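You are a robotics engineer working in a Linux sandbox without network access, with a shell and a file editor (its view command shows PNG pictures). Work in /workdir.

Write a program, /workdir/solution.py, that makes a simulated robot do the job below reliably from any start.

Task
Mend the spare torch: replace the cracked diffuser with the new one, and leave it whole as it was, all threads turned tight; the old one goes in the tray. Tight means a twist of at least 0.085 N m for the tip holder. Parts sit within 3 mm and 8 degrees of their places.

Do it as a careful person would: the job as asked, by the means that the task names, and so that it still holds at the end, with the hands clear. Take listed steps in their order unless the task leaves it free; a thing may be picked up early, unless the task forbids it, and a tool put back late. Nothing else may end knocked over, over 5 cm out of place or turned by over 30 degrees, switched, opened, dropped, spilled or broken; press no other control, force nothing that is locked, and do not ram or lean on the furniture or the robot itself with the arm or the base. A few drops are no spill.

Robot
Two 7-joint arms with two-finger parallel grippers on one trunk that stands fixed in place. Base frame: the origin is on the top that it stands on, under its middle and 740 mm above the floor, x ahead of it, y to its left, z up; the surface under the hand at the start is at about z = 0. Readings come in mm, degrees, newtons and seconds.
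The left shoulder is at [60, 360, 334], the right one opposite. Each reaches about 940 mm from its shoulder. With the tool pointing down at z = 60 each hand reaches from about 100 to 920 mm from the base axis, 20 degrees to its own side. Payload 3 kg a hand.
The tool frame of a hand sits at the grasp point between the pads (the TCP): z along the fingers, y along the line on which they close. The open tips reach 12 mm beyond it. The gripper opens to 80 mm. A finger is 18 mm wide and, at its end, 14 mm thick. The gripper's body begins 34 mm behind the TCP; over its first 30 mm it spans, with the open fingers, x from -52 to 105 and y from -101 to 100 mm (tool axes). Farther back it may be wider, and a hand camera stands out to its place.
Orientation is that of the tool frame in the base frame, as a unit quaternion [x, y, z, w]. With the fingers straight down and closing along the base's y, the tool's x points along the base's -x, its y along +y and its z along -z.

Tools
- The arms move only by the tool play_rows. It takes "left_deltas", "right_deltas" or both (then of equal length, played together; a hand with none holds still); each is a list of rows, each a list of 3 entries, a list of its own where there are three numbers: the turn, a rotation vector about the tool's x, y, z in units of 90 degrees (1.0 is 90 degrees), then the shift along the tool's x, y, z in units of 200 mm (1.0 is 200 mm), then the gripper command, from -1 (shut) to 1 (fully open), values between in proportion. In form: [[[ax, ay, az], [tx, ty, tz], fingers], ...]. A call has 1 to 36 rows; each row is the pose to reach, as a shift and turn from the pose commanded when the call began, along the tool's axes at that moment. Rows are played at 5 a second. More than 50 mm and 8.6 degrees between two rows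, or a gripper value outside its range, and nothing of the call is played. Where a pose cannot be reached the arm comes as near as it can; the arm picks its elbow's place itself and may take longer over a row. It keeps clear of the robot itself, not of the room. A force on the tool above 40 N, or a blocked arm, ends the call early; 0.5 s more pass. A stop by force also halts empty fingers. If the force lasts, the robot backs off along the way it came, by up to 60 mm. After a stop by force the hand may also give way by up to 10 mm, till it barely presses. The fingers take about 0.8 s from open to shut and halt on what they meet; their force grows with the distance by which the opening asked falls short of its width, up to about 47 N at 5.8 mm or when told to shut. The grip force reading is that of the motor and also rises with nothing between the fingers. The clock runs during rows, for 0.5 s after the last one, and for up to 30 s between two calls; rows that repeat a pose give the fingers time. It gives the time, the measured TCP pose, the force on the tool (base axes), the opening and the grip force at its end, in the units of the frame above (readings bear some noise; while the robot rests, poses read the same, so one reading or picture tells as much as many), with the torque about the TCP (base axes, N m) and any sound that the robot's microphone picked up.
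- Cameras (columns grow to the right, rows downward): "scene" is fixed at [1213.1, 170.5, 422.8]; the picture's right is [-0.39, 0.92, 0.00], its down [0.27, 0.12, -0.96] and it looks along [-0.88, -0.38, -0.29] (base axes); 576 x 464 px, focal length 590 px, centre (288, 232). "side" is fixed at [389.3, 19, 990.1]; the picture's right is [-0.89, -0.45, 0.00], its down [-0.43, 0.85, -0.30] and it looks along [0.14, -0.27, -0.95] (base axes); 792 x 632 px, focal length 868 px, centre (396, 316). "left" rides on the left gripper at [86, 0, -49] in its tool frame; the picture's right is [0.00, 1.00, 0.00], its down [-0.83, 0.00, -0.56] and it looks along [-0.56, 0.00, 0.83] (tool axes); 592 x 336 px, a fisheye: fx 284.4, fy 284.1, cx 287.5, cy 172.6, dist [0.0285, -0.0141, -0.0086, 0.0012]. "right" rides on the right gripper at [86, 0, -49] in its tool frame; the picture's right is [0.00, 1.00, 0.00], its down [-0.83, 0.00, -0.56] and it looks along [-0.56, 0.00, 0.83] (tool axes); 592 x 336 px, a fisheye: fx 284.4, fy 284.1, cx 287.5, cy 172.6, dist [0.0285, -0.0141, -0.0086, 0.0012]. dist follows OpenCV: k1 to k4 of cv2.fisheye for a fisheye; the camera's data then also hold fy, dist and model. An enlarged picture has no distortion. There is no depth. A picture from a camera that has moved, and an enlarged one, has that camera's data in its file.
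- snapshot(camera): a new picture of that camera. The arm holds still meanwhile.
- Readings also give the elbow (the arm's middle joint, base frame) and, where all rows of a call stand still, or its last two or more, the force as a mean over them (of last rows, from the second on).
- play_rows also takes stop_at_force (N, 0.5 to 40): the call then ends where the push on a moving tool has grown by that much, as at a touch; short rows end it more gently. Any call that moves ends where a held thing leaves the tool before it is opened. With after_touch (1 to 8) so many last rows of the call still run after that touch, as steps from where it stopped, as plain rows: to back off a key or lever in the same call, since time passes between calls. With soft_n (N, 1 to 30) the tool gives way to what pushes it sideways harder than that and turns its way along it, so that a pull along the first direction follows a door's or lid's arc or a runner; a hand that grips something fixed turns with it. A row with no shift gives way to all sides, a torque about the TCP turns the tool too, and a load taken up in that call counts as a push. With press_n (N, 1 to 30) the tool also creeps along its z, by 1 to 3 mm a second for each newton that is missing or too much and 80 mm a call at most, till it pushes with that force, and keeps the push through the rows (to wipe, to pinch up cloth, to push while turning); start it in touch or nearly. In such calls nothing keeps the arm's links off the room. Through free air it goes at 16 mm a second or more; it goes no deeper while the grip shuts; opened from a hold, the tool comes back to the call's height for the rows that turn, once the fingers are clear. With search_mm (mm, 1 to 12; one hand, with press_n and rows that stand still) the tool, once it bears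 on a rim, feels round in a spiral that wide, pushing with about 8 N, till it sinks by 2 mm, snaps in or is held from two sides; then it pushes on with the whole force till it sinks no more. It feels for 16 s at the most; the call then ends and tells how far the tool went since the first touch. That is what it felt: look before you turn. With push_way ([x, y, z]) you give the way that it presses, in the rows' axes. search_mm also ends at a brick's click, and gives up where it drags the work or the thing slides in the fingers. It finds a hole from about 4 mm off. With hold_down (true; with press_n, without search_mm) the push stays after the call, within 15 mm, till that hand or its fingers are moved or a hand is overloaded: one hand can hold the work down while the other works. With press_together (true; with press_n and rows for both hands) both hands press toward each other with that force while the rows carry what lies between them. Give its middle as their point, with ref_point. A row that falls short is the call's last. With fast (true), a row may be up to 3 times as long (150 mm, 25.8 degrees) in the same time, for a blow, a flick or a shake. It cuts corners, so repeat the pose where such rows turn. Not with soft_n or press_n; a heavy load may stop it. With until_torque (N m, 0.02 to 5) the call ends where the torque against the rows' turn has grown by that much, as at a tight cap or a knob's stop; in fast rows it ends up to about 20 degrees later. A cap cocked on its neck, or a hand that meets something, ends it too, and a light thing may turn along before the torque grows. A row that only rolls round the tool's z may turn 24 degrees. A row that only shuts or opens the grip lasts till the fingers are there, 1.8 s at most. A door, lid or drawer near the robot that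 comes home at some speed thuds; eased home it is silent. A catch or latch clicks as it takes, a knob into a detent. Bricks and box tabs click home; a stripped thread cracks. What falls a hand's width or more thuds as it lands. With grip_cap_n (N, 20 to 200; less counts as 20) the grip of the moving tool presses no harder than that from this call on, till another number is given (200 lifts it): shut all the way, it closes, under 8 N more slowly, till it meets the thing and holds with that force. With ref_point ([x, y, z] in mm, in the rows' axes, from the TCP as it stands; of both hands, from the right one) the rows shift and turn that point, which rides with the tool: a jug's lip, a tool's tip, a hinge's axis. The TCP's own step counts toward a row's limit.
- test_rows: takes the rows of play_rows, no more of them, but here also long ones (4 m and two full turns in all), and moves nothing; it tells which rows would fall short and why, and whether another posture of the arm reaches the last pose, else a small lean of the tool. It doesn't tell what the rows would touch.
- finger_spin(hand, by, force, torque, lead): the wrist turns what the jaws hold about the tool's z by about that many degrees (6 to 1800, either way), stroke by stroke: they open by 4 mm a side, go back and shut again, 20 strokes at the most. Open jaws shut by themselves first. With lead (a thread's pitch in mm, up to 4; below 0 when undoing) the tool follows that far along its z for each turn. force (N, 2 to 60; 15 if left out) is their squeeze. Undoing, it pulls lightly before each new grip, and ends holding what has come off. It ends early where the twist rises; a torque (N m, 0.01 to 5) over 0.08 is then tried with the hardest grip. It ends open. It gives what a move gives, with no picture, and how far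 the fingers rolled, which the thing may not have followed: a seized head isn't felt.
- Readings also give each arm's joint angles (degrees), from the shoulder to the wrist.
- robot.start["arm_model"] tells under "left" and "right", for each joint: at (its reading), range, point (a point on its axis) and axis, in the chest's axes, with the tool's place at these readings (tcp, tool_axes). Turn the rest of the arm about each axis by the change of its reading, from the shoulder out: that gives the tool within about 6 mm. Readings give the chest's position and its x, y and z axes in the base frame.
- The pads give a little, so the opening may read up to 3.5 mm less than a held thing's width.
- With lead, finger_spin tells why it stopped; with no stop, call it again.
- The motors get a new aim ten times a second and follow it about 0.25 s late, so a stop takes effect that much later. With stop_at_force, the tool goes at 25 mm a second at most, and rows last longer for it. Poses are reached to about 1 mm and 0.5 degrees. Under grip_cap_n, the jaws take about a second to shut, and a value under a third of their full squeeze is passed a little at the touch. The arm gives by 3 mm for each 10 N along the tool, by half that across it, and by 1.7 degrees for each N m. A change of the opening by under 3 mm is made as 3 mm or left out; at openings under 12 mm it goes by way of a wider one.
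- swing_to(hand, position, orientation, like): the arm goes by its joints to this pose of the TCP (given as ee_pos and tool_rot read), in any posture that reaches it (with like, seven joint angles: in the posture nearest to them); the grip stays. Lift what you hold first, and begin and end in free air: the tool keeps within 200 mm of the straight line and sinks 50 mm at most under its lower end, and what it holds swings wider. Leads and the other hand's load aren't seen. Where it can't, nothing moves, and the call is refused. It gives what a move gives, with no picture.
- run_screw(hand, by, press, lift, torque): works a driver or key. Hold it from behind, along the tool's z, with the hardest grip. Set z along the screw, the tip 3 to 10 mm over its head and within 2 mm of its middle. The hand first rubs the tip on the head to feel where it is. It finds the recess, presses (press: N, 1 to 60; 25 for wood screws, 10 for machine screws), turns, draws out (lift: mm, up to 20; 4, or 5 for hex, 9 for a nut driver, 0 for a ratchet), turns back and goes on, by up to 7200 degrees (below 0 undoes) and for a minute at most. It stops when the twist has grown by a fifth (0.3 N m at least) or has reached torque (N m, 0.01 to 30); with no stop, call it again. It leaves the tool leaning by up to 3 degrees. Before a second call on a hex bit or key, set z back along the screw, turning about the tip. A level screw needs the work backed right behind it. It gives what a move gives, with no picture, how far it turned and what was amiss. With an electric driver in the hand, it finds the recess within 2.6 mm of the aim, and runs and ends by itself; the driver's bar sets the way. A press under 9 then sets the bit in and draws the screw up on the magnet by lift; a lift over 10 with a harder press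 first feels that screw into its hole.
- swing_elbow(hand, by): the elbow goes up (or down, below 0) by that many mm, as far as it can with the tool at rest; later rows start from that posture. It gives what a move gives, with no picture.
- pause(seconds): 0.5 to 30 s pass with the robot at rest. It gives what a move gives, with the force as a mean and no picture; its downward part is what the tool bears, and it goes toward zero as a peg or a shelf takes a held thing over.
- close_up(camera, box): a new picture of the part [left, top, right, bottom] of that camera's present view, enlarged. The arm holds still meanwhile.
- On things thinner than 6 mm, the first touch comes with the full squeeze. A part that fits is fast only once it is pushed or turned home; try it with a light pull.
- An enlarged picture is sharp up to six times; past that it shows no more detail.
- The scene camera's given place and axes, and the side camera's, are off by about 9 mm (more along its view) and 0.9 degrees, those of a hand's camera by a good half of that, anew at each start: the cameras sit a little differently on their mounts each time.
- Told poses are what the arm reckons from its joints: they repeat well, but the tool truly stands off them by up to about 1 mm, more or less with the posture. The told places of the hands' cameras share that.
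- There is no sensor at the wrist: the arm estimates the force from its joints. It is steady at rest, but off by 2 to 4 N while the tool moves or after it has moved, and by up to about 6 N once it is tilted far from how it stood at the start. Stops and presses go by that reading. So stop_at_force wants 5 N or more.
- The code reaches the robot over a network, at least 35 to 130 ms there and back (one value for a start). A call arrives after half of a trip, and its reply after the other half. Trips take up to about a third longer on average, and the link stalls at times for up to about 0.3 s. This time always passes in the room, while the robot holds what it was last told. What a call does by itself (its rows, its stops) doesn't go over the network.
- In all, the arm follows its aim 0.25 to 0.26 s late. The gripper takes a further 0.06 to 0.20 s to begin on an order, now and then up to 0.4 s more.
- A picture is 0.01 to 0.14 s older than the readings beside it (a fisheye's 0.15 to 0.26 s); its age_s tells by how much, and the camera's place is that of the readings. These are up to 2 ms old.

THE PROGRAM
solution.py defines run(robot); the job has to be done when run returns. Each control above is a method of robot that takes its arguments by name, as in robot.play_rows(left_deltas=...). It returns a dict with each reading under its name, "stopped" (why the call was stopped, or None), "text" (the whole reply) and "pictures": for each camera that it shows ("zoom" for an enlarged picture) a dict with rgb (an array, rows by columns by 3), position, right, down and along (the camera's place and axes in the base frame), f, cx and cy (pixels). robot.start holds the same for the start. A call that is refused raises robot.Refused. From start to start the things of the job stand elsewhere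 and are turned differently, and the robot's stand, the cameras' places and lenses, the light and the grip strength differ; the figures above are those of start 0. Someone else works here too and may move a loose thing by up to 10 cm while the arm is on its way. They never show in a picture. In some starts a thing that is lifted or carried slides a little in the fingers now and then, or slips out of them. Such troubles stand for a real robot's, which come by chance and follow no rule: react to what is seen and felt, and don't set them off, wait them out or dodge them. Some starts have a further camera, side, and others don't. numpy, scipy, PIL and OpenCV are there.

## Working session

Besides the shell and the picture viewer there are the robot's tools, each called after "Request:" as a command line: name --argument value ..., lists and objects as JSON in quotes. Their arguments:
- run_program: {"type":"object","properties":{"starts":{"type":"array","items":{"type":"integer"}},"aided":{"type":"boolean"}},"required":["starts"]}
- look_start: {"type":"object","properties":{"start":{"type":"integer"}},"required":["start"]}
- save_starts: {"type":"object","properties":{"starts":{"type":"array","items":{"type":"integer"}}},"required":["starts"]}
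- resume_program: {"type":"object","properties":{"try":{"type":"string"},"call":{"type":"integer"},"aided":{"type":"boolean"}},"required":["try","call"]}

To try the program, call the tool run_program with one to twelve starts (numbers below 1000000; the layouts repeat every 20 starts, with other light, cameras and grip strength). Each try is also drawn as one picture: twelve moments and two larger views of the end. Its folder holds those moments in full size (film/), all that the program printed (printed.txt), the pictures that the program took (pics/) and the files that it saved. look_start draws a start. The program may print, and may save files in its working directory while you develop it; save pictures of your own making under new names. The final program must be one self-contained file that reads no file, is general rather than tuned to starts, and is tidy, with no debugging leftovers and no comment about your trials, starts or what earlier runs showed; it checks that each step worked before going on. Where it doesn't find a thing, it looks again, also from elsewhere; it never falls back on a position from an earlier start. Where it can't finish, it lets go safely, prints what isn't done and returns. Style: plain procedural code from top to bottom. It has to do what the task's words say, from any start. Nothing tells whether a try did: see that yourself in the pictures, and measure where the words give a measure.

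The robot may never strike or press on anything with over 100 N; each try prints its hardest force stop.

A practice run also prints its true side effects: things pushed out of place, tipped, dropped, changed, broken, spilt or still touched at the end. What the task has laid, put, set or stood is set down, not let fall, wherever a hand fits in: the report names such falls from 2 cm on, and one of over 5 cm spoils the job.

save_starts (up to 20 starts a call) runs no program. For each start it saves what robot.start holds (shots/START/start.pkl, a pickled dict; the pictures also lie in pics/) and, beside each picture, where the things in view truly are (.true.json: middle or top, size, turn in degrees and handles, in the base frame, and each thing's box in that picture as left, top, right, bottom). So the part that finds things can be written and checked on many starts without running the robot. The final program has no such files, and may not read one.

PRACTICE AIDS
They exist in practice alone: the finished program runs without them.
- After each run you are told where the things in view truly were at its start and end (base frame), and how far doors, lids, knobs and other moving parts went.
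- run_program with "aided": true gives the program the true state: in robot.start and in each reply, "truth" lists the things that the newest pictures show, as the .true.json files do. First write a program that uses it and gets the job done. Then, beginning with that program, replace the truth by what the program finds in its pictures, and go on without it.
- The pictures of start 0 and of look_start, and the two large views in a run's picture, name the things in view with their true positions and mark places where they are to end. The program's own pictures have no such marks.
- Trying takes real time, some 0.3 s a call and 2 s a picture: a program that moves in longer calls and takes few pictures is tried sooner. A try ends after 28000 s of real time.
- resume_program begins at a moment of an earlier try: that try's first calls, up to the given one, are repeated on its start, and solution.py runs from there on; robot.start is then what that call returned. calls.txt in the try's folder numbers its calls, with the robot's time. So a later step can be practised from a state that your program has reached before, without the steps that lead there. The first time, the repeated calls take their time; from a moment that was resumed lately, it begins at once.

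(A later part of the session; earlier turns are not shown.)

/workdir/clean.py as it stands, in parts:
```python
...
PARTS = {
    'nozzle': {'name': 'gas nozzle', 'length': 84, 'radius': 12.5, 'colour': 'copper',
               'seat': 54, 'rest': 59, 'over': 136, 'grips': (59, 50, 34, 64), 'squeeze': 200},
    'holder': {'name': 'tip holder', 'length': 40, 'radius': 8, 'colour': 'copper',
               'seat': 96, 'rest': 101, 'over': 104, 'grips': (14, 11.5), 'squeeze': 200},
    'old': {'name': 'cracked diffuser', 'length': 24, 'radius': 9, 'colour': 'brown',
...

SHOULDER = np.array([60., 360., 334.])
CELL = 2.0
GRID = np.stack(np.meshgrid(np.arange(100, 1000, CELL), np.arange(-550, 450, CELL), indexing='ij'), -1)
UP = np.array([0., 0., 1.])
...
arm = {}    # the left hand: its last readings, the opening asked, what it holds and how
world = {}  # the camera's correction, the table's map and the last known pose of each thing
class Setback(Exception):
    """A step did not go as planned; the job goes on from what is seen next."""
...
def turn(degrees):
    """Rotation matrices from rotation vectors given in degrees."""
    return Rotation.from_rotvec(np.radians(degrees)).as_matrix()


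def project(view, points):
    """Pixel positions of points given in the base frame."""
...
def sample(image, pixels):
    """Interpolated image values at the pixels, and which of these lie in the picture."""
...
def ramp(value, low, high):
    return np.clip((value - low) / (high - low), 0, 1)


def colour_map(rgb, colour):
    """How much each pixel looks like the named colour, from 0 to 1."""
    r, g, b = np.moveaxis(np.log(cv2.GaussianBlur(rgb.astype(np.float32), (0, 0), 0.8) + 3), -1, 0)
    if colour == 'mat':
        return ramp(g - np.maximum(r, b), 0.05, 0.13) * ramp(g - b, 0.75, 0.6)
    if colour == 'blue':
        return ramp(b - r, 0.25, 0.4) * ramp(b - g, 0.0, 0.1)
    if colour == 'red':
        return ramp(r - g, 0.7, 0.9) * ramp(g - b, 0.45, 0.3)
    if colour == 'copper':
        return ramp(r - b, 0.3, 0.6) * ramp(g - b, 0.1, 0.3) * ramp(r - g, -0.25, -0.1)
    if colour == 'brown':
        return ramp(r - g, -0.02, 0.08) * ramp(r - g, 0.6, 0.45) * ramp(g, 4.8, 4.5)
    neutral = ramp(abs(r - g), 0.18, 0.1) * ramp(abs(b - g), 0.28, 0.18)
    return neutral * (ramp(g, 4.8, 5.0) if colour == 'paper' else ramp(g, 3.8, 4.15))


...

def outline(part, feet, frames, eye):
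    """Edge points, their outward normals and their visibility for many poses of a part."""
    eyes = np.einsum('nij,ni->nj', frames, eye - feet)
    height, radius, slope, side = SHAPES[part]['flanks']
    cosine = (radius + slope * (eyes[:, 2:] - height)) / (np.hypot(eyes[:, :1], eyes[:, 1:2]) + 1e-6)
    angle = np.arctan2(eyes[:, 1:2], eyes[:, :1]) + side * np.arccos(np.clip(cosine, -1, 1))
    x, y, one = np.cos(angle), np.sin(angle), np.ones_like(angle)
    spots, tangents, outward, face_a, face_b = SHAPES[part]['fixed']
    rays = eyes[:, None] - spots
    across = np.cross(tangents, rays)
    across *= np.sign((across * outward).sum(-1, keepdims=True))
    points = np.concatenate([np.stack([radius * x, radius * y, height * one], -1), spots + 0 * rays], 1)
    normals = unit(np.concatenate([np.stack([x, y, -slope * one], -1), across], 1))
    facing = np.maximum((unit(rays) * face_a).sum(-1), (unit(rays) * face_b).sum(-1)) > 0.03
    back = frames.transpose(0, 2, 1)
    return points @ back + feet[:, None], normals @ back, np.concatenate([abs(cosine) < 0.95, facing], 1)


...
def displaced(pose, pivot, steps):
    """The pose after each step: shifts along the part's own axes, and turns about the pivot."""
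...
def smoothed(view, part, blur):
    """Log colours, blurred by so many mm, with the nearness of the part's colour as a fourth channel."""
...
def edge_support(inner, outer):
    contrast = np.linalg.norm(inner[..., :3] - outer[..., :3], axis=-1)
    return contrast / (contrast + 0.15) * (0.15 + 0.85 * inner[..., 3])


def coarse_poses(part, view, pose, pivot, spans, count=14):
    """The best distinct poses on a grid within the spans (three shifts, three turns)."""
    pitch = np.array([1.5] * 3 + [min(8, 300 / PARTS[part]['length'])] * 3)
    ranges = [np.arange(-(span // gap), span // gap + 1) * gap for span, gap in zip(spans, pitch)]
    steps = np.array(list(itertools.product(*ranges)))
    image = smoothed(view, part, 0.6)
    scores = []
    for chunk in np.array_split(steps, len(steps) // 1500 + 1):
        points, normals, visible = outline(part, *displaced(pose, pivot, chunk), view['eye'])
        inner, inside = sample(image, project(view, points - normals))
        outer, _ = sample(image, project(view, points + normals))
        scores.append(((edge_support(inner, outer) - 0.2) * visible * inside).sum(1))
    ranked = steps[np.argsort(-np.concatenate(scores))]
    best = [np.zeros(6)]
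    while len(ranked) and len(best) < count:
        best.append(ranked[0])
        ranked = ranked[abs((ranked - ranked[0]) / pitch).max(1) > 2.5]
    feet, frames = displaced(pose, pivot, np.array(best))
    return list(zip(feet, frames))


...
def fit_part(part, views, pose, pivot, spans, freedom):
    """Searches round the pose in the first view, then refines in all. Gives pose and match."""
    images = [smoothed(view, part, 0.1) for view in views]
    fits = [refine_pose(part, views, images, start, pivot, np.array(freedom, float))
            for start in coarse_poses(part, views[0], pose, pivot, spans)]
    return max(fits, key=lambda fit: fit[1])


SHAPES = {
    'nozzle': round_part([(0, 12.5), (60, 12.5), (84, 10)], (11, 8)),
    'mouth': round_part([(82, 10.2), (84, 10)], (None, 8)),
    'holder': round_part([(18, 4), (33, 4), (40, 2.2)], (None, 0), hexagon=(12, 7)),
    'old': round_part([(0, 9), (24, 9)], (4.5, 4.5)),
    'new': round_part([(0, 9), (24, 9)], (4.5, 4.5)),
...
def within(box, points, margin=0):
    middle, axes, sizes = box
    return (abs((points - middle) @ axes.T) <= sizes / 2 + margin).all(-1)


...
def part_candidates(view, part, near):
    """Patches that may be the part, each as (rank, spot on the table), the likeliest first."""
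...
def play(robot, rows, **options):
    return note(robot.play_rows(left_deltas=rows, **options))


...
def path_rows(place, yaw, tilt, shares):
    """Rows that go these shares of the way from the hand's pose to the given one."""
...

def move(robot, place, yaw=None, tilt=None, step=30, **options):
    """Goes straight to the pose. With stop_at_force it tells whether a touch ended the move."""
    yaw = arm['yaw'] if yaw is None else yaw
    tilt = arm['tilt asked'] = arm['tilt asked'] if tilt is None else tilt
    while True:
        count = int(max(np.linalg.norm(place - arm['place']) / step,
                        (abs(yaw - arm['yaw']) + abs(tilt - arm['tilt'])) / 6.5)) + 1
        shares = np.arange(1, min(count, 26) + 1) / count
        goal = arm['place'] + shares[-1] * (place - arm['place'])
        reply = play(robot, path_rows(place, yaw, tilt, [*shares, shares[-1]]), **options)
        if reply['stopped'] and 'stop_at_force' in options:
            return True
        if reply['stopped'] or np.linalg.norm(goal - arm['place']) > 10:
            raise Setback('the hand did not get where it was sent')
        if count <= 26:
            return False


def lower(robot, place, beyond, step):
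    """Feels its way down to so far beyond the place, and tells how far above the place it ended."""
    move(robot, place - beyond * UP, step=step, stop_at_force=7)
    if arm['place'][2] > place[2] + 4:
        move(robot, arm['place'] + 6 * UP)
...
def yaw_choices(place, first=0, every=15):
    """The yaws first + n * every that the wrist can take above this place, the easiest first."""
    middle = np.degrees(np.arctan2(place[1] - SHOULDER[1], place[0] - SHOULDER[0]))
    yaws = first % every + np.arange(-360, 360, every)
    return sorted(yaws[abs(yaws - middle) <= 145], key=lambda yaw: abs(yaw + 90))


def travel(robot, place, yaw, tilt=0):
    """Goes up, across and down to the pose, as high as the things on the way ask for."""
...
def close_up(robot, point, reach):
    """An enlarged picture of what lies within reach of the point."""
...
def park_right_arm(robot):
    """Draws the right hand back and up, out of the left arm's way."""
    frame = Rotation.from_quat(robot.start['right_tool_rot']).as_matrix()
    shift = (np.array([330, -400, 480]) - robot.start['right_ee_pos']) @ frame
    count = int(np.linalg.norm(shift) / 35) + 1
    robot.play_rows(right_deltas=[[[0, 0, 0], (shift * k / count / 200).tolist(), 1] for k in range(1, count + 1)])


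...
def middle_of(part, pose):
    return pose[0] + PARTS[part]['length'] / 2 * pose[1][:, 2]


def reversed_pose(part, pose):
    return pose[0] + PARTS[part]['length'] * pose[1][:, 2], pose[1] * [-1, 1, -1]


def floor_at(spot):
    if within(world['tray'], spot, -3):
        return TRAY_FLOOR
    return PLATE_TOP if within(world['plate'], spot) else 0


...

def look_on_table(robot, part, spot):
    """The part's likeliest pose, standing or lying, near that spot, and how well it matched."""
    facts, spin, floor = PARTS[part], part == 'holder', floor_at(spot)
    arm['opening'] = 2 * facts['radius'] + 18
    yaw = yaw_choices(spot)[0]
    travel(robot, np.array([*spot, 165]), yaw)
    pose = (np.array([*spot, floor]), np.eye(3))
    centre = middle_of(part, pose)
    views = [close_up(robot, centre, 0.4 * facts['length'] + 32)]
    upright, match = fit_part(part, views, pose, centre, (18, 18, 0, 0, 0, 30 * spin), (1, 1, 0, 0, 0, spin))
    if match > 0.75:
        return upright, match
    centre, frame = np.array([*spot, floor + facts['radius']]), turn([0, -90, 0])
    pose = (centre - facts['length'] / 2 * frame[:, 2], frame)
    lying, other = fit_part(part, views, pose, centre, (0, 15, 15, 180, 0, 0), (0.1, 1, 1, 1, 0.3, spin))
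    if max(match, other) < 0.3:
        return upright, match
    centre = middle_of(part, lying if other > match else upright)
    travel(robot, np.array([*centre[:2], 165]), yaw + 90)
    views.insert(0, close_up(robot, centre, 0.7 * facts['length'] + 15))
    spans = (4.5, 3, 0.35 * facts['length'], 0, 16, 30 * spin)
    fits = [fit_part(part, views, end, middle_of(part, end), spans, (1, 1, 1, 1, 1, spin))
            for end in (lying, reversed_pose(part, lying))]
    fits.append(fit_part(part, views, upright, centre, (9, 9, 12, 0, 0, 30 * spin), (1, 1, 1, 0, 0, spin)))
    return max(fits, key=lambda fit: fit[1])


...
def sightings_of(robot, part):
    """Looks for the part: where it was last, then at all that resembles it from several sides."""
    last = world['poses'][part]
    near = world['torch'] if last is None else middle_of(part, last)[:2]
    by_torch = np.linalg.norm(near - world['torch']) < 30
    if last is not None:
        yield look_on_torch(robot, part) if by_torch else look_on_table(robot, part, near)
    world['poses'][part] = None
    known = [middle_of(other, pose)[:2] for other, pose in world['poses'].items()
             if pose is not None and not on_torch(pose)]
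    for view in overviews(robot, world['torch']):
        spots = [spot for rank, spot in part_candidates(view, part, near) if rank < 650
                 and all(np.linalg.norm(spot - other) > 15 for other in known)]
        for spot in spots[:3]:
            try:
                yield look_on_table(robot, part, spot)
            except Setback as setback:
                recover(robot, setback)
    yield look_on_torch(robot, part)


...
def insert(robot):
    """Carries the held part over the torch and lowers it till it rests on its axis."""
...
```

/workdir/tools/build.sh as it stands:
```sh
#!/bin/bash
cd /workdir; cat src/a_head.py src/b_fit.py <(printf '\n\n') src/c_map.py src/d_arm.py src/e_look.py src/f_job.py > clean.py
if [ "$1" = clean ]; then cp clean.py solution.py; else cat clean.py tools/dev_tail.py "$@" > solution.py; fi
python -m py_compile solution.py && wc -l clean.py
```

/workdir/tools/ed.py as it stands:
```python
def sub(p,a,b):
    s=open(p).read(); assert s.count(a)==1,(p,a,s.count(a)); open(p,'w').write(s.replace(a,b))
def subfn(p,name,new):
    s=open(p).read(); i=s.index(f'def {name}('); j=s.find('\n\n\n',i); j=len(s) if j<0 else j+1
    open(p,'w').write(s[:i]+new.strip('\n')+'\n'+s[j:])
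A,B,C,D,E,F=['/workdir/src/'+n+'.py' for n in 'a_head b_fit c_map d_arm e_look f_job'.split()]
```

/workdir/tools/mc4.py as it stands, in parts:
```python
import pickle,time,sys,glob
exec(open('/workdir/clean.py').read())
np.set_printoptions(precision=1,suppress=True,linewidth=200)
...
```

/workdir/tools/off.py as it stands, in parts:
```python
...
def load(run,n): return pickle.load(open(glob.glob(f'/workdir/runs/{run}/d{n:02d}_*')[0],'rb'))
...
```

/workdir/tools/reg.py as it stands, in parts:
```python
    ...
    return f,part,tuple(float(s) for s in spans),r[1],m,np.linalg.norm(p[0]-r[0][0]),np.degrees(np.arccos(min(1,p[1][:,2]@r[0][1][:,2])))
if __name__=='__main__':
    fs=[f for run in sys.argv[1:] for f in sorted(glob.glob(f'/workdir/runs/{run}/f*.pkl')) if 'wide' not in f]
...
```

View /tmp/b.png

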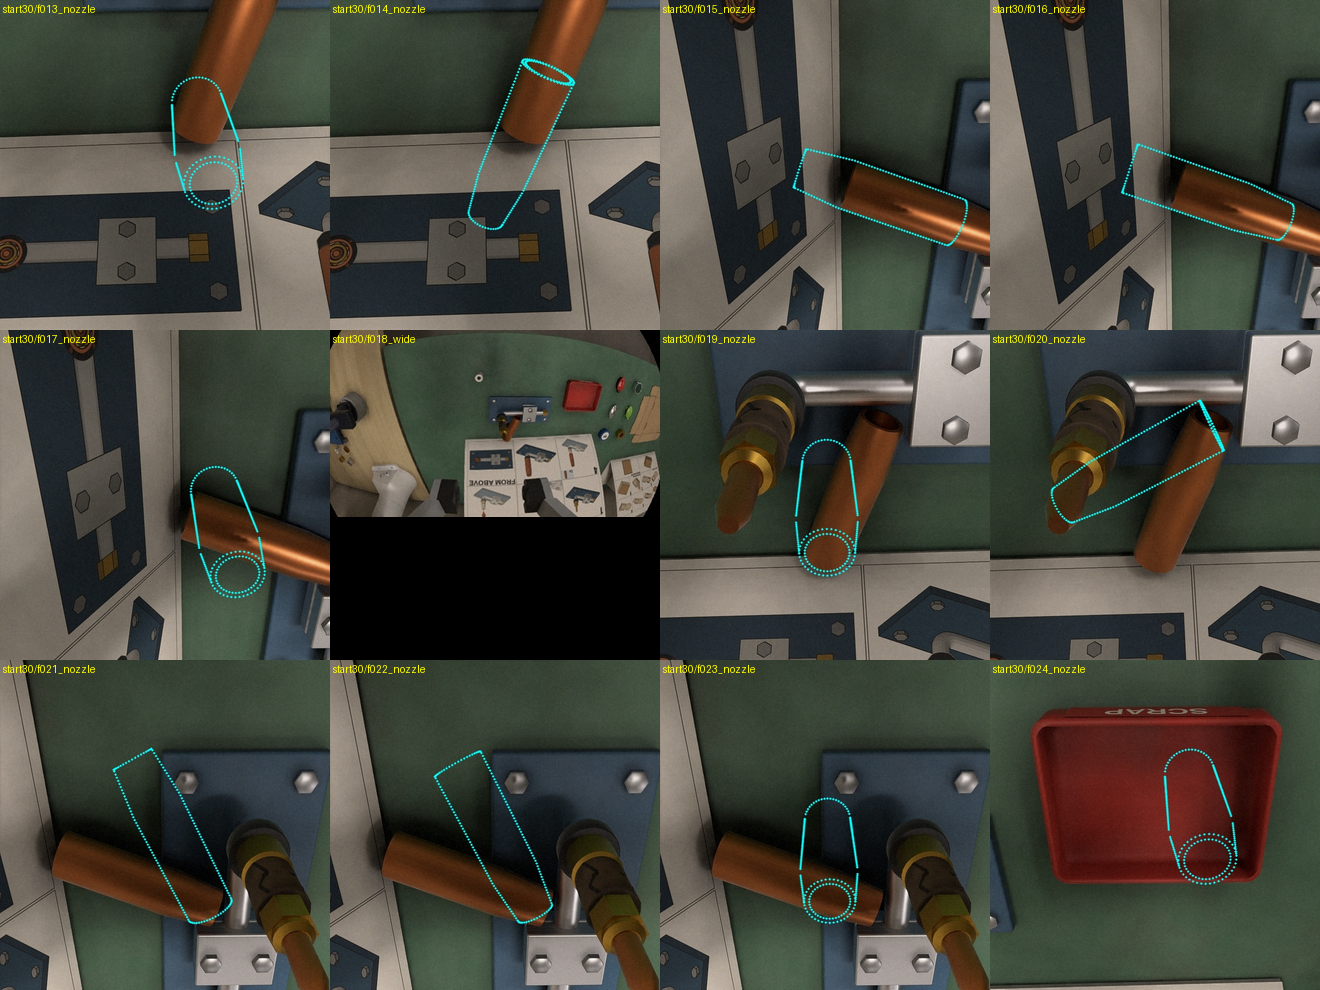

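```bash
cd /workdir; cp -r src src_bak024; python - <<'E'
exec(open('tools/ed.py').read())
sub(E,"[330, -400, 480]","[600, -390, 480]")
subfn(B,'coarse_poses','''
def pose_scores(part, view, feet, frames, spacing):
    """How well each pose's outline lies on the picture's edges, on a grid of poses that far apart."""
    image, scores = smoothed(view, part, 0.4 * spacing), []
    for chunk in np.array_split(np.arange(len(feet)), len(feet) // 1500 + 1):
        points, normals, visible = outline(part, feet[chunk], frames[chunk], view['eye'], int(spacing ** 2 / 2))
        inner, inside = sample(image, project(view, points - spacing / 1.5 * normals))
        outer, _ = sample(image, project(view, points + spacing / 1.5 * normals))
        scores.append(((edge_support(inner, outer) - 0.2) * visible * inside).sum(1))
    return np.concatenate(scores)


def coarse_poses(part, view, pose, pivot, spans, count=14):
    """The best distinct poses on a grid within the spans (three shifts, three turns)."""
    pitch = np.array([1.5] * 3 + [min(8, 300 / PARTS[part]['length'])] * 3)
    ranges = [np.arange(-(span // gap), span // gap + 1) * gap for span, gap in zip(spans, pitch)]
    steps = np.array(list(itertools.product(*ranges)))
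    ranked = steps[np.argsort(-pose_scores(part, view, *displaced(pose, pivot, steps), 1.5))]
    best = [np.zeros(6)]
    while len(ranked) and len(best) < count:
        best.append(ranked[0])
        ranked = ranked[abs((ranked - ranked[0]) / pitch).max(1) > 2.5]
    feet, frames = displaced(pose, pivot, np.array(best))
    return list(zip(feet, frames))


def fallen_pose(part, views, spot, floor):
    """The rough pose of a part that lies or leans near the spot."""
    length, radius = PARTS[part]['length'], PARTS[part]['radius']
    spacing = 1.5 + length / 35
    shifts = np.arange(-10, 11) * spacing
    x, y, heading, rise = np.array(list(itertools.product(shifts, shifts, range(0, 360, 9), (0, 9, 18, 30, 45, 60)))).T
    frames = turn(heading[:, None] * UP) @ turn((90 - rise)[:, None] * [0, 1, 0])
    heights = floor + radius * np.cos(np.radians(rise)) + length / 2 * np.sin(np.radians(rise))
    feet = np.stack([spot[0] + x, spot[1] + y, heights], 1) - length / 2 * frames[:, :, 2]
    best = sum(pose_scores(part, view, feet, frames, spacing) for view in views).argmax()
    return feet[best], frames[best]
''')
sub(B,'''def outline(part, feet, frames, eye):
    """Edge points, their outward normals and their visibility for many poses of a part."""
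''','''def outline(part, feet, frames, eye, every=1):
    """Edge points (every so many), their outward normals and their visibility for many poses of a part."""
''')
sub(B,"height, radius, slope, side = SHAPES[part]['flanks']\n    cosine","height, radius, slope, side = SHAPES[part]['flanks'][:, ::every | 1]\n    cosine")
sub(B,"face_b = SHAPES[part]['fixed']\n","face_b = SHAPES[part]['fixed'][:, ::every | 1]\n")
subfn(E,'look_on_table','''
def look_on_table(robot, part, spot):
    """The part's likeliest pose, standing or fallen, near that spot, and how well it matched."""
    facts, spin, floor = PARTS[part], part == 'holder', floor_at(spot)
    arm['opening'] = 2 * facts['radius'] + 18
    yaw, reach = yaw_choices(spot)[0], 0.55 * facts['length'] + 28
    travel(robot, np.array([*spot, 165]), yaw)
    pose = (np.array([*spot, floor]), np.eye(3))
    centre = middle_of(part, pose)
    views = [close_up(robot, centre, reach)]
    upright, match = fit_part(part, views, pose, centre, (18, 18, 0, 0, 0, 30 * spin), (1, 1, 0, 0, 0, spin))
    if match > 0.75:
        return upright, match
    travel(robot, np.array([*spot, 165]), yaw + 90)
    views.insert(0, close_up(robot, (centre + pose[0]) / 2, reach))
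    fallen = fallen_pose(part, views, spot, floor)
    fits = [fit_part(part, views, end, middle_of(part, end), (4.5, 3, 6, 8, 8, 30 * spin), (1, 1, 1, 1, 1, spin))
            for end in (fallen, reversed_pose(part, fallen))]
    fits.append(fit_part(part, views, upright, centre, (9, 9, 12, 0, 0, 30 * spin), (1, 1, 1, 0, 0, spin)))
    return max(fits, key=lambda fit: fit[1])
''')
sub(E,"""        spots = [spot for rank, spot in part_candidates(view, part, near) if rank < 650
                 and all(""","""        spots = [spot for rank, spot in part_candidates(view, part, near)
                 if rank < 650 and np.linalg.norm(spot - SHOULDER[:2]) < REACH
                 and all(""")
sub(A,"SHOULDER = np.array([60., 360., 334.])\n","SHOULDER, REACH = np.array([60., 360., 334.]), 785\n")
subfn(D,'move','''
def move(robot, place, yaw=None, tilt=None, step=30, **options):
    """Goes straight to the pose. With stop_at_force it tells whether a touch ended the move."""
    yaw = arm['yaw'] if yaw is None else yaw
    tilt = arm['tilt asked'] = arm['tilt asked'] if tilt is None else tilt
    while True:
        count = int(max(np.linalg.norm(place - arm['place']) / step,
                        (abs(yaw - arm['yaw']) + abs(tilt - arm['tilt'])) / 6.5)) + 1
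        shares = np.arange(1, min(count, 26) + 1) / count
        before = arm['place'], arm['yaw'], arm['tilt']
        reply = play(robot, path_rows(place, yaw, tilt, [*shares, shares[-1]]), **options)
        if reply['stopped'] and 'stop_at_force' in options:
            return True
        if 'out of reach' in reply['text']:
            play(robot, path_rows(*before, shares / shares[-1]))
            arm['tilt asked'] = before[2]
            raise Setback('the arm cannot reach there')
        if reply['stopped'] or np.linalg.norm(before[0] + shares[-1] * (place - before[0]) - arm['place']) > 10:
            raise Setback('the hand did not get where it was sent')
        if count <= 26:
            return False
''')
E
tools/build.sh
cat > tools/fal.py <<'E'
# offline: rerun the fallen search on all saved two-view fits
import pickle,sys,glob,time
exec(open('/workdir/clean.py').read())
from multiprocessing import Pool
np.set_printoptions(precision=1,suppress=True,linewidth=200)
def job(f):
    cv2.setNumThreads(1)
    part,views,pose,pivot,spans,freedom,r=pickle.load(open(f,'rb'))
    if len(views)!=2 or tuple(spans[:3])!=(9,9,12): return
    for v in views: v['rgb']=cv2.imdecode(v['rgb'],1)
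    n=int(f.split('/f')[-1][:3]); old=[pickle.load(open(f.replace(f'f{n:03d}',f'f{k:03d}'),'rb'))[-1] for k in (n-2,n-1,n)]
    o=max(old,key=lambda x:x[1]); spin=part=='holder'
    spot=pose[0][:2]*0+views[1]['eye'][:2]-86*views[1]['tool'][:2,0]; floor=pose[0][2]
    t=time.process_time(); fallen=fallen_pose(part,views,spot,floor); t1=time.process_time()-t
    fits=[fit_part(part, views, end, middle_of(part, end), (4.5, 3, 6, 8, 8, 30 * spin), (1, 1, 1, 1, 1, spin)) for end in (fallen, reversed_pose(part, fallen))]
    b=max(fits+[old[2]],key=lambda x:x[1])
    return f"{f[5:-4]:34s} old {o[1]:.2f} new {b[1]:.2f} {middle_of(part,b[0])} rise {np.degrees(np.arcsin(b[0][1][2,2])):4.0f} d={np.linalg.norm(b[0][0]-o[0][0]):5.1f} rough {np.linalg.norm(middle_of(part,fallen)-middle_of(part,b[0])):.1f} t={t1:.0f}/{time.process_time()-t:.0f}"
if __name__=='__main__':
    fs=[f for a in sys.argv[1:] for f in sorted(glob.glob(f'runs/{a}/f*.pkl')) if 'wide' not in f]
    with Pool(4) as p:
        for r in p.imap(job,fs):
            if r: print(r,flush=True)
E
nproc; OMP_NUM_THREADS=1 timeout 550 python tools/fal.py '024_start30' 024_start9 024_start5 024_start11 024_start8
```

```text
1177 clean.py
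2
024_start30/f017_nozzle            old 0.51 new 0.42 [ 498.2 -108.5   36.9] rise   67 d= 53.6 rough 6.9 t=5/13
024_start30/f023_nozzle            old 0.31 new 0.82 [507.3 -91.3  17.9] rise    8 d= 81.3 rough 1.6 t=5/12
024_start30/f028_nozzle            old 0.34 new 0.47 [747.2   9.6  16.9] rise   12 d= 95.9 rough 7.6 t=5/13
024_start9/f033_nozzle             old 0.31 new 0.77 [503.4 -80.8  24.5] rise   19 d= 80.5 rough 2.0 t=5/13
024_start5/f028_nozzle             old 0.29 new 0.55 [ 424.7 -175.8   40.6] rise   57 d= 37.1 rough 2.2 t=5/12
024_start5/f034_nozzle             old 0.32 new 0.85 [ 427.  -179.8   40.4] rise   52 d= 39.2 rough 2.1 t=6/12
024_start11/f017_nozzle            old 0.32 new 0.74 [ 348.7 -192.4   40.8] rise   58 d= 42.5 rough 2.7 t=5/11
024_start11/f025_nozzle            old 0.32 new 0.78 [ 348.7 -192.7   41. ] rise   57 d= 44.1 rough 2.5 t=6/11
024_start11/f035_nozzle            old 0.29 new 0.87 [ 348.7 -193.3   41.4] rise   57 d= 39.4 rough 2.1 t=5/11
024_start11/f041_nozzle            old 0.32 new 0.73 [ 348.4 -193.6   41. ] rise   57 d= 44.7 rough 3.0 t=5/11
024_start11/f053_nozzle            old 0.33 new 0.81 [ 346.  -201.3   37.7] rise   44 d=  8.0 rough 1.1 t=5/11
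024_start11/f059_nozzle            old 0.35 new 0.82 [ 346.1 -201.5   37.6] rise   44 d= 77.0 rough 1.9 t=5/12
024_start11/f064_nozzle            old 0.30 new 0.18 [ 109.2 -197.9   42.2] rise  -60 d= 78.9 rough 1.1 t=5/12
024_start11/f069_nozzle            old 0.32 new 0.38 [613.8   9.3  14.6] rise    9 d= 31.1 rough 10.4 t=5/12
024_start8/f022_nozzle             old 0.73 new 0.73 [ 559.2 -121.4   11.6] rise    1 d=  0.0 rough 2.1 t=5/12
024_start8/f027_nozzle             old 0.73 new 0.73 [ 559.2 -121.3   11.6] rise    1 d=  0.0 rough 1.6 t=5/12
```

```bash
cd /workdir; sed -i 's/Pool(4)/Pool(2)/' tools/fal.py; OMP_NUM_THREADS=1 timeout 570 python tools/fal.py '016_start*' '015_start8' '021_start5' '021_start0' 2>&1 | cut -c1-130
```

```text
021_start5/f034_nozzle             old 0.79 new 0.79 [ 358.2 -103.    12.1] rise    1 d=  0.0 rough 1.4 t=6/12
021_start5/f039_nozzle             old 0.71 new 0.71 [ 358.3 -102.9   12.3] rise    0 d=  0.0 rough 0.4 t=5/11
021_start5/f053_nozzle             old 0.75 new 0.76 [293.6 -86.3  11.4] rise    1 d=  0.0 rough 1.1 t=5/11
021_start5/f087_nozzle             old 0.81 new 0.79 [311.5 -50.1  12.5] rise    0 d=  0.4 rough 1.0 t=5/10
021_start5/f092_nozzle             old 0.83 new 0.83 [311.6 -50.   12.2] rise   -1 d=  0.0 rough 0.9 t=4/10
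021_start5/f103_nozzle             old 0.77 new 0.77 [285.  -85.4  12.5] rise    1 d=  0.0 rough 6.8 t=5/12
021_start0/f017_nozzle             old 0.66 new 0.71 [ 389.4 -309.5   12.8] rise   -1 d=  0.2 rough 1.6 t=5/12
021_start0/f022_nozzle             old 0.73 new 0.71 [ 389.5 -309.7   12.6] rise   -0 d=  0.7 rough 0.8 t=5/12
021_start0/f032_nozzle             old 0.66 new 0.67 [ 426.2 -305.7   11.2] rise    1 d=  0.1 rough 2.3 t=5/11
021_start0/f054_nozzle             old 0.68 new 0.70 [ 319.2 -333.5   12.3] rise   -1 d=  0.6 rough 0.6 t=5/11
021_start0/f059_nozzle             old 0.77 new 0.77 [ 319.4 -333.9   12.3] rise   -1 d=  0.0 rough 0.5 t=5/11
021_start0/f082_nozzle             old 0.40 new 0.53 [ 642.  -168.4   17.2] rise    0 d= 86.6 rough 5.5 t=5/12
021_start0/f099_nozzle             old 0.35 new 0.46 [ 615.6 -140.9   18.9] rise  -13 d= 39.0 rough 7.1 t=5/12
```

```bash
cd /workdir; grep -h "fit0" runs/016_start*/log.txt | grep -v nozzle | grep -v mouth | sed 's/->.*//' | awk '{$1=""; print}' | sort | uniq -c; python - <<'E'
import pickle,glob,cv2,numpy as np
exec(open('clean.py').read())
np.set_printoptions(precision=2,suppress=True,linewidth=200)
for d in sorted(glob.glob('runs/01[79]_start*')+glob.glob('runs/016_start*')):
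    try: w=pickle.load(open(d+'/world.pkl','rb'))
    except: continue
    v=pickle.load(open(sorted(glob.glob(d+'/f*_wide.pkl'))[1],'rb'))
    L=np.log(cv2.GaussianBlur(v['rgb'].astype(np.float32),(0,0),0.8)+3)
    pts=GRID[within(w['tray'],GRID,-3)]; t=sample(L,project(v,np.c_[pts,np.full(len(pts),14)]))[0]
    f=sorted(glob.glob(d+'/f*_nozzle.pkl'))[0]; part,views,*_,r=pickle.load(open(f,'rb')); u=views[0]; im=cv2.imdecode(u['rgb'],1)
    L=np.log(cv2.GaussianBlur(im.astype(np.float32),(0,0),0.8)+3); P,N,vis=outline(part,r[0][0][None],r[0][1][None],u['eye'])
    n=sample(L,project(u,(P-1.5*N)[vis]))[0]
    q=lambda a:np.percentile(a,[5,50,95])
    print(d[5:],'tray r-g',q(t[:,0]-t[:,1]),'g-b',q(t[:,1]-t[:,2]),'| nozzle r-g',q(n[:,0]-n[:,1]),'g-b',q(n[:,1]-n[:,2]))
E
```

```text
      2  holder (0, 0, 0, 0, 0, 0)
     30  holder (0, 0, 7.5, 0, 0, 30)
     54  holder (0, 1.5, 22.0, 0, 0, 30)
      3  holder (0, 15, 15, 180, 0, 0)
     20  holder (18, 18, 0, 0, 0, 30)
     17  holder (4.5, 0, 22.0, 0, 32, 16)
      4  holder (4.5, 3, 14.0, 0, 16, 30)
     10  holder (6, 6, 0, 0, 0, 0)
      8  new (0, 0, 7.5, 0, 0, 0)
     27  new (0, 1.5, 13.200000000000001, 0, 0, 0)
      2  new (0, 15, 15, 180, 0, 0)
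     25  new (18, 18, 0, 0, 0, 0)
      8  new (3, 3, 13.5, 8, 8, 0)
     27  new (4.5, 0, 13.200000000000001, 0, 32, 0)
     15  new (6, 6, 0, 0, 0, 0)
      9  old (0, 0, 7.5, 0, 0, 0)
     19  old (0, 1.5, 13.200000000000001, 0, 0, 0)
     11  old (18, 18, 0, 0, 0, 0)
      9  old (3, 3, 13.5, 8, 8, 0)
     10  old (4.5, 0, 13.200000000000001, 0, 32, 0)
      3  old (6, 6, 0, 0, 0, 0)
016_start1 tray r-g [0.93 1.04 1.32] g-b [0.11 0.14 0.22] | nozzle r-g [0.07 0.29 0.78] g-b [0.16 0.5  0.72]
016_start11 tray r-g [0.95 1.05 1.31] g-b [0.09 0.12 0.19] | nozzle r-g [0.06 0.29 0.68] g-b [0.15 0.5  0.72]
016_start12 tray r-g [0.98 1.09 1.42] g-b [0.11 0.16 0.24] | nozzle r-g [0.12 0.34 0.91] g-b [0.19 0.58 0.78]
016_start13 tray r-g [0.94 1.04 1.3 ] g-b [0.08 0.11 0.18] | nozzle r-g [0.05 0.28 0.7 ] g-b [0.13 0.49 0.72]
016_start2 tray r-g [0.99 1.1  1.39] g-b [0.14 0.19 0.27] | nozzle r-g [0.12 0.34 0.82] g-b [0.19 0.57 0.78]
016_start3 tray r-g [0.94 1.06 1.3 ] g-b [0.07 0.12 0.18] | nozzle r-g [0.07 0.28 0.62] g-b [0.13 0.51 0.73]
016_start4 tray r-g [0.9  1.02 1.29] g-b [0.08 0.11 0.19] | nozzle r-g [0.03 0.28 0.57] g-b [0.14 0.5  0.73]
016_start8 tray r-g [0.91 1.02 1.28] g-b [0.1  0.12 0.19] | nozzle r-g [0.06 0.3  0.8 ] g-b [0.16 0.53 0.71]
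017_start14 tray r-g [0.98 1.08 1.35] g-b [0.15 0.18 0.27] | nozzle r-g [0.12 0.35 0.83] g-b [0.2  0.53 0.79]
017_start15 tray r-g [0.94 1.06 1.33] g-b [0.16 0.19 0.26] | nozzle r-g [0.16 0.37 0.93] g-b [0.24 0.58 0.82]
017_start16 tray r-g [0.94 1.04 1.32] g-b [0.12 0.14 0.22] | nozzle r-g [0.07 0.29 0.69] g-b [0.17 0.52 0.74]
017_start17 tray r-g [0.96 1.07 1.3 ] g-b [0.13 0.16 0.22] | nozzle r-g [0.09 0.3  0.64] g-b [0.17 0.54 0.78]
017_start18 tray r-g [0.94 1.05 1.3 ] g-b [0.11 0.14 0.21] | nozzle r-g [0.09 0.3  0.74] g-b [0.16 0.53 0.77]
017_start19 tray r-g [0.94 1.05 1.33] g-b [0.14 0.16 0.24] | nozzle r-g [0.09 0.31 0.69] g-b [0.17 0.55 0.74]
017_start4 tray r-g [0.9  1.01 1.29] g-b [0.08 0.11 0.19] | nozzle r-g [0.03 0.28 0.57] g-b [0.14 0.49 0.72]
017_start8 tray r-g [0.91 1.02 1.28] g-b [0.1  0.12 0.19] | nozzle r-g [0.06 0.3  0.79] g-b [0.16 0.52 0.71]
019_start20 tray r-g [0.9  1.   1.21] g-b [0.09 0.12 0.18] | nozzle r-g [0.06 0.3  0.78] g-b [0.18 0.52 0.73]
019_start23 tray r-g [0.98 1.09 1.38] g-b [0.14 0.17 0.24] | nozzle r-g [0.1  0.35 0.82] g-b [0.19 0.57 0.77]
019_start30 tray r-g [0.98 1.1  1.39] g-b [0.12 0.17 0.25] | nozzle r-g [0.13 0.37 0.81] g-b [0.19 0.56 0.77]
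```

```bash
cd /workdir; python - <<'E'
exec(open('tools/ed.py').read())
sub(B,"""    if colour == 'red':
        return ramp(r - g, 0.7, 0.9) * ramp(g - b, 0.45, 0.3)
    if colour == 'copper':
        return ramp(r - b, 0.3, 0.6) * ramp(g - b, 0.1, 0.3) * ramp(r - g, -0.25, -0.1)
""","""    red = ramp(r - g, 0.7, 0.9) * ramp(g - b, 0.45, 0.3)
    if colour == 'red':
        return red
    if colour == 'copper':
        return ramp(r - b, 0.3, 0.6) * ramp(g - b, 0.1, 0.3) * ramp(r - g, -0.25, -0.1) * (1 - red)
""")
E
tools/build.sh tools/x_leaf.py
```

```text
1178 clean.py
```

Request:
run_program --starts '[30,9,5,15,11]' --aided true

```text
start 30: the program ran to its end; ended at 273 s after 154 calls; force stops 0; side effects: none; picture: runs/025_start30/film.png
truly, at the start (base frame, mm): diffuser middle [423.0, 55.0, 12.0], turned 114.0 degrees; tip holder middle [475.0, -40.0, 116.0], turned -180.0 degrees; gas nozzle middle [475.0, -40.0, 96.0], turned -180.0 degrees; scrap tray top [705.0, 10.0, 4.0], turned -180.0 degrees; leaflet middle [584.0, -229.0, 133.0], turned -179.0 degrees; tray middle [705.0, 10.0, 12.0], turned -180.0 degrees; wax tin middle [850.0, -130.0, 10.0], turned 180.0 degrees; ladybird middle [849.0, 56.0, 10.0], turned -100.0 degrees; mouse middle [852.0, -39.0, 11.0], turned -95.0 degrees
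truly, at the end (base frame, mm): diffuser middle [423.0, 55.0, 12.0], turned 114.0 degrees; tip holder middle [475.0, -40.0, 116.0], turned -180.0 degrees; gas nozzle middle [476.0, -41.0, 96.0], turned 68.0 degrees; scrap tray top [705.0, 10.0, 4.0], turned -180.0 degrees; leaflet middle [584.0, -230.0, 133.0], turned -179.0 degrees; tray middle [705.0, 10.0, 12.0], turned -180.0 degrees
cycle 0: off at [ 473. -120.   42.] axis [0. 0. 1.] torch [475. -40.]
cycle 0: on, 116 s, truth [475.0, -40.0, 96.0]
cycle 1: off at [ 519. -118.   42.] axis [0. 0. 1.] torch [475. -40.]
cycle 1: on, 90 s, truth [476.0, -41.0, 96.0]

start 9: the program ran to its end; ended at 239 s after 141 calls; force stops 0; side effects: none; picture: runs/025_start9/film.png
truly, at the start (base frame, mm): diffuser middle [474.0, 109.0, 12.0], turned -81.0 degrees; tip holder middle [475.0, -40.0, 116.0], turned -180.0 degrees; gas nozzle middle [475.0, -40.0, 96.0], turned -180.0 degrees; scrap tray top [705.0, 10.0, 4.0], turned -180.0 degrees; leaflet middle [418.0, -243.0, 133.0], turned -167.0 degrees; tray middle [705.0, 10.0, 12.0], turned -180.0 degrees
truly, at the end (base frame, mm): diffuser middle [474.0, 109.0, 12.0], turned -81.0 degrees; tip holder middle [475.0, -40.0, 116.0], turned -180.0 degrees; gas nozzle middle [475.0, -40.0, 96.0], turned -164.0 degrees; scrap tray top [705.0, 10.0, 4.0], turned -180.0 degrees; leaflet middle [419.0, -244.0, 133.0], turned -167.0 degrees; tray middle [705.0, 10.0, 12.0], turned -180.0 degrees
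cycle 0: off at [ 402. -131.   42.] axis [0. 0. 1.] torch [474. -40.]
cycle 0: on, 84 s, truth [475.0, -41.0, 96.0]
cycle 1: off at [ 527. -104.   42.] axis [0. 0. 1.] torch [474. -40.]
cycle 1: on, 89 s, truth [475.0, -40.0, 96.0]

start 5: the program ran to its end; ended at 333 s after 160 calls; force stops 0; side effects: none; picture: runs/025_start5/film.png
truly, at the start (base frame, mm): diffuser middle [394.0, 12.0, 12.0], turned -121.0 degrees; tip holder middle [425.0, -90.0, 116.0], turned -180.0 degrees; gas nozzle middle [425.0, -90.0, 96.0], turned -180.0 degrees; scrap tray top [655.0, -40.0, 4.0], turned -180.0 degrees; leaflet middle [358.0, -260.0, 133.0], turned 177.0 degrees; tray middle [655.0, -40.0, 12.0], turned -180.0 degrees; ladybird middle [799.0, 7.0, 10.0], turned -100.0 degrees
truly, at the end (base frame, mm): diffuser middle [394.0, 12.0, 12.0], turned -121.0 degrees; tip holder middle [425.0, -90.0, 116.0], turned -180.0 degrees; gas nozzle middle [425.0, -89.0, 97.0], turned -23.0 degrees; scrap tray top [655.0, -40.0, 4.0], turned -180.0 degrees; leaflet middle [358.0, -261.0, 133.0], turned 177.0 degrees; tray middle [655.0, -40.0, 12.0], turned -180.0 degrees
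cycle 0: off at [ 487. -134.   32.] axis [0.06 0.85 0.52] torch [425. -90.]
cycle 0: on, 173 s, truth [424.0, -90.0, 96.0]
cycle 1: off at [ 428. -152.   42.] axis [0. 0. 1.] torch [425. -90.]
cycle 1: on, 96 s, truth [425.0, -89.0, 97.0]

start 15: the program ran to its end; ended at 721 s after 358 calls; force stops 0; side effects: none; picture: runs/025_start15/film.png
truly, at the start (base frame, mm): diffuser middle [340.0, -126.0, 12.0], turned 117.0 degrees; tip holder middle [425.0, -140.0, 116.0], turned -180.0 degrees; gas nozzle middle [425.0, -140.0, 96.0], turned -180.0 degrees; scrap tray top [655.0, -90.0, 4.0], turned -180.0 degrees; leaflet middle [521.0, -346.0, 133.0], turned -178.0 degrees
truly, at the end (base frame, mm): diffuser middle [340.0, -126.0, 12.0], turned 117.0 degrees; tip holder middle [425.0, -140.0, 116.0], turned -180.0 degrees; gas nozzle middle [118.0, -250.0, 12.0], turned 14.0 degrees; cracked diffuser middle [425.0, -140.0, 84.0], turned -180.0 degrees; scrap tray top [655.0, -90.0, 4.0], turned -180.0 degrees; leaflet middle [521.0, -347.0, 133.0], turned -178.0 degrees
cycle 0: off at [ 431. -238.   42.] axis [0. 0. 1.] torch [ 425. -140.]
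cycle 0: on, 89 s, truth [425.0, -141.0, 97.0]
cycle 1: off at [ 436. -212.   15.] axis [-0.15  0.98  0.09] torch [ 425. -140.]
Setback: the gas nozzle lay too tight to be gripped.
Setback: the gas nozzle lay too tight to be gripped.
Setback: the arm cannot reach there.
Setback: the arm cannot reach there.
Setback: the arm cannot reach there.
Setback: the arm cannot reach there.
Setback: the arm cannot reach there.
Setback: the arm cannot reach there.
Setback: the arm cannot reach there.
Setback: the arm cannot reach there.
Setback: the arm cannot reach there.
Setback: the arm cannot reach there.
Setback: the arm cannot reach there.
Setback: the arm cannot reach there.
Setback: the arm cannot reach there.
Setback: the arm cannot reach there.
Setback: the arm cannot reach there.
Setback: the arm cannot reach there.
Setback: the arm cannot reach there.
Setback: the arm cannot reach there.
Setback: the arm cannot reach there.
Setback: the arm cannot reach there.
Setback: the arm cannot reach there.
Setback: the arm cannot reach there.
FAILED the gas nozzle could not be put on
Setback: the arm cannot reach there.
Setback: the arm cannot reach there.
Setback: the arm cannot reach there.
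Setback: the arm cannot reach there.
Setback: the arm cannot reach there.

start 11: the program ran to its end; ended at 697 s after 280 calls; force stops 0; side effects: gas nozzle on the floor; picture: runs/025_start11/film.png
truly, at the start (base frame, mm): diffuser middle [351.0, 44.0, 12.0], turned 172.0 degrees; tip holder middle [425.0, -40.0, 116.0], turned -180.0 degrees; gas nozzle middle [425.0, -40.0, 96.0], turned -180.0 degrees; scrap tray top [655.0, 10.0, 4.0], turned -180.0 degrees; leaflet middle [408.0, -290.0, 133.0], turned 172.0 degrees; wax tin middle [800.0, -130.0, 10.0], turned 180.0 degrees; tray middle [655.0, 10.0, 12.0], turned -180.0 degrees
truly, at the end (base frame, mm): diffuser middle [351.0, 44.0, 12.0], turned 172.0 degrees; tip holder middle [425.0, -40.0, 116.0], turned -180.0 degrees; gas nozzle middle [712.0, 777.0, -727.0], turned -127.0 degrees; cracked diffuser middle [425.0, -40.0, 84.0], turned -180.0 degrees; scrap tray top [655.0, 10.0, 4.0], turned -180.0 degrees; leaflet middle [400.0, -335.0, 133.0], turned 177.0 degrees; tray middle [655.0, 10.0, 12.0], turned -180.0 degrees
cycle 0: off at [ 361. -133.   13.] axis [ 0.15  0.99 -0.01] torch [425. -40.]
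cycle 0: on, 205 s, truth [425.0, -40.0, 97.0]
cycle 1: off at [ 321. -189.   42.] axis [-0.09 -0.49  0.87] torch [425. -40.]
Setback: the gas nozzle lay too tight to be gripped.
Setback: the hand met something on its way down.
Setback: the hand met something on its way down.
Setback: the hand met something on its way down.
Setback: the hand met something on its way down.
Setback: the arm cannot reach there.
Setback: the hand met something on its way down.
FAILED the gas nozzle was not found
```

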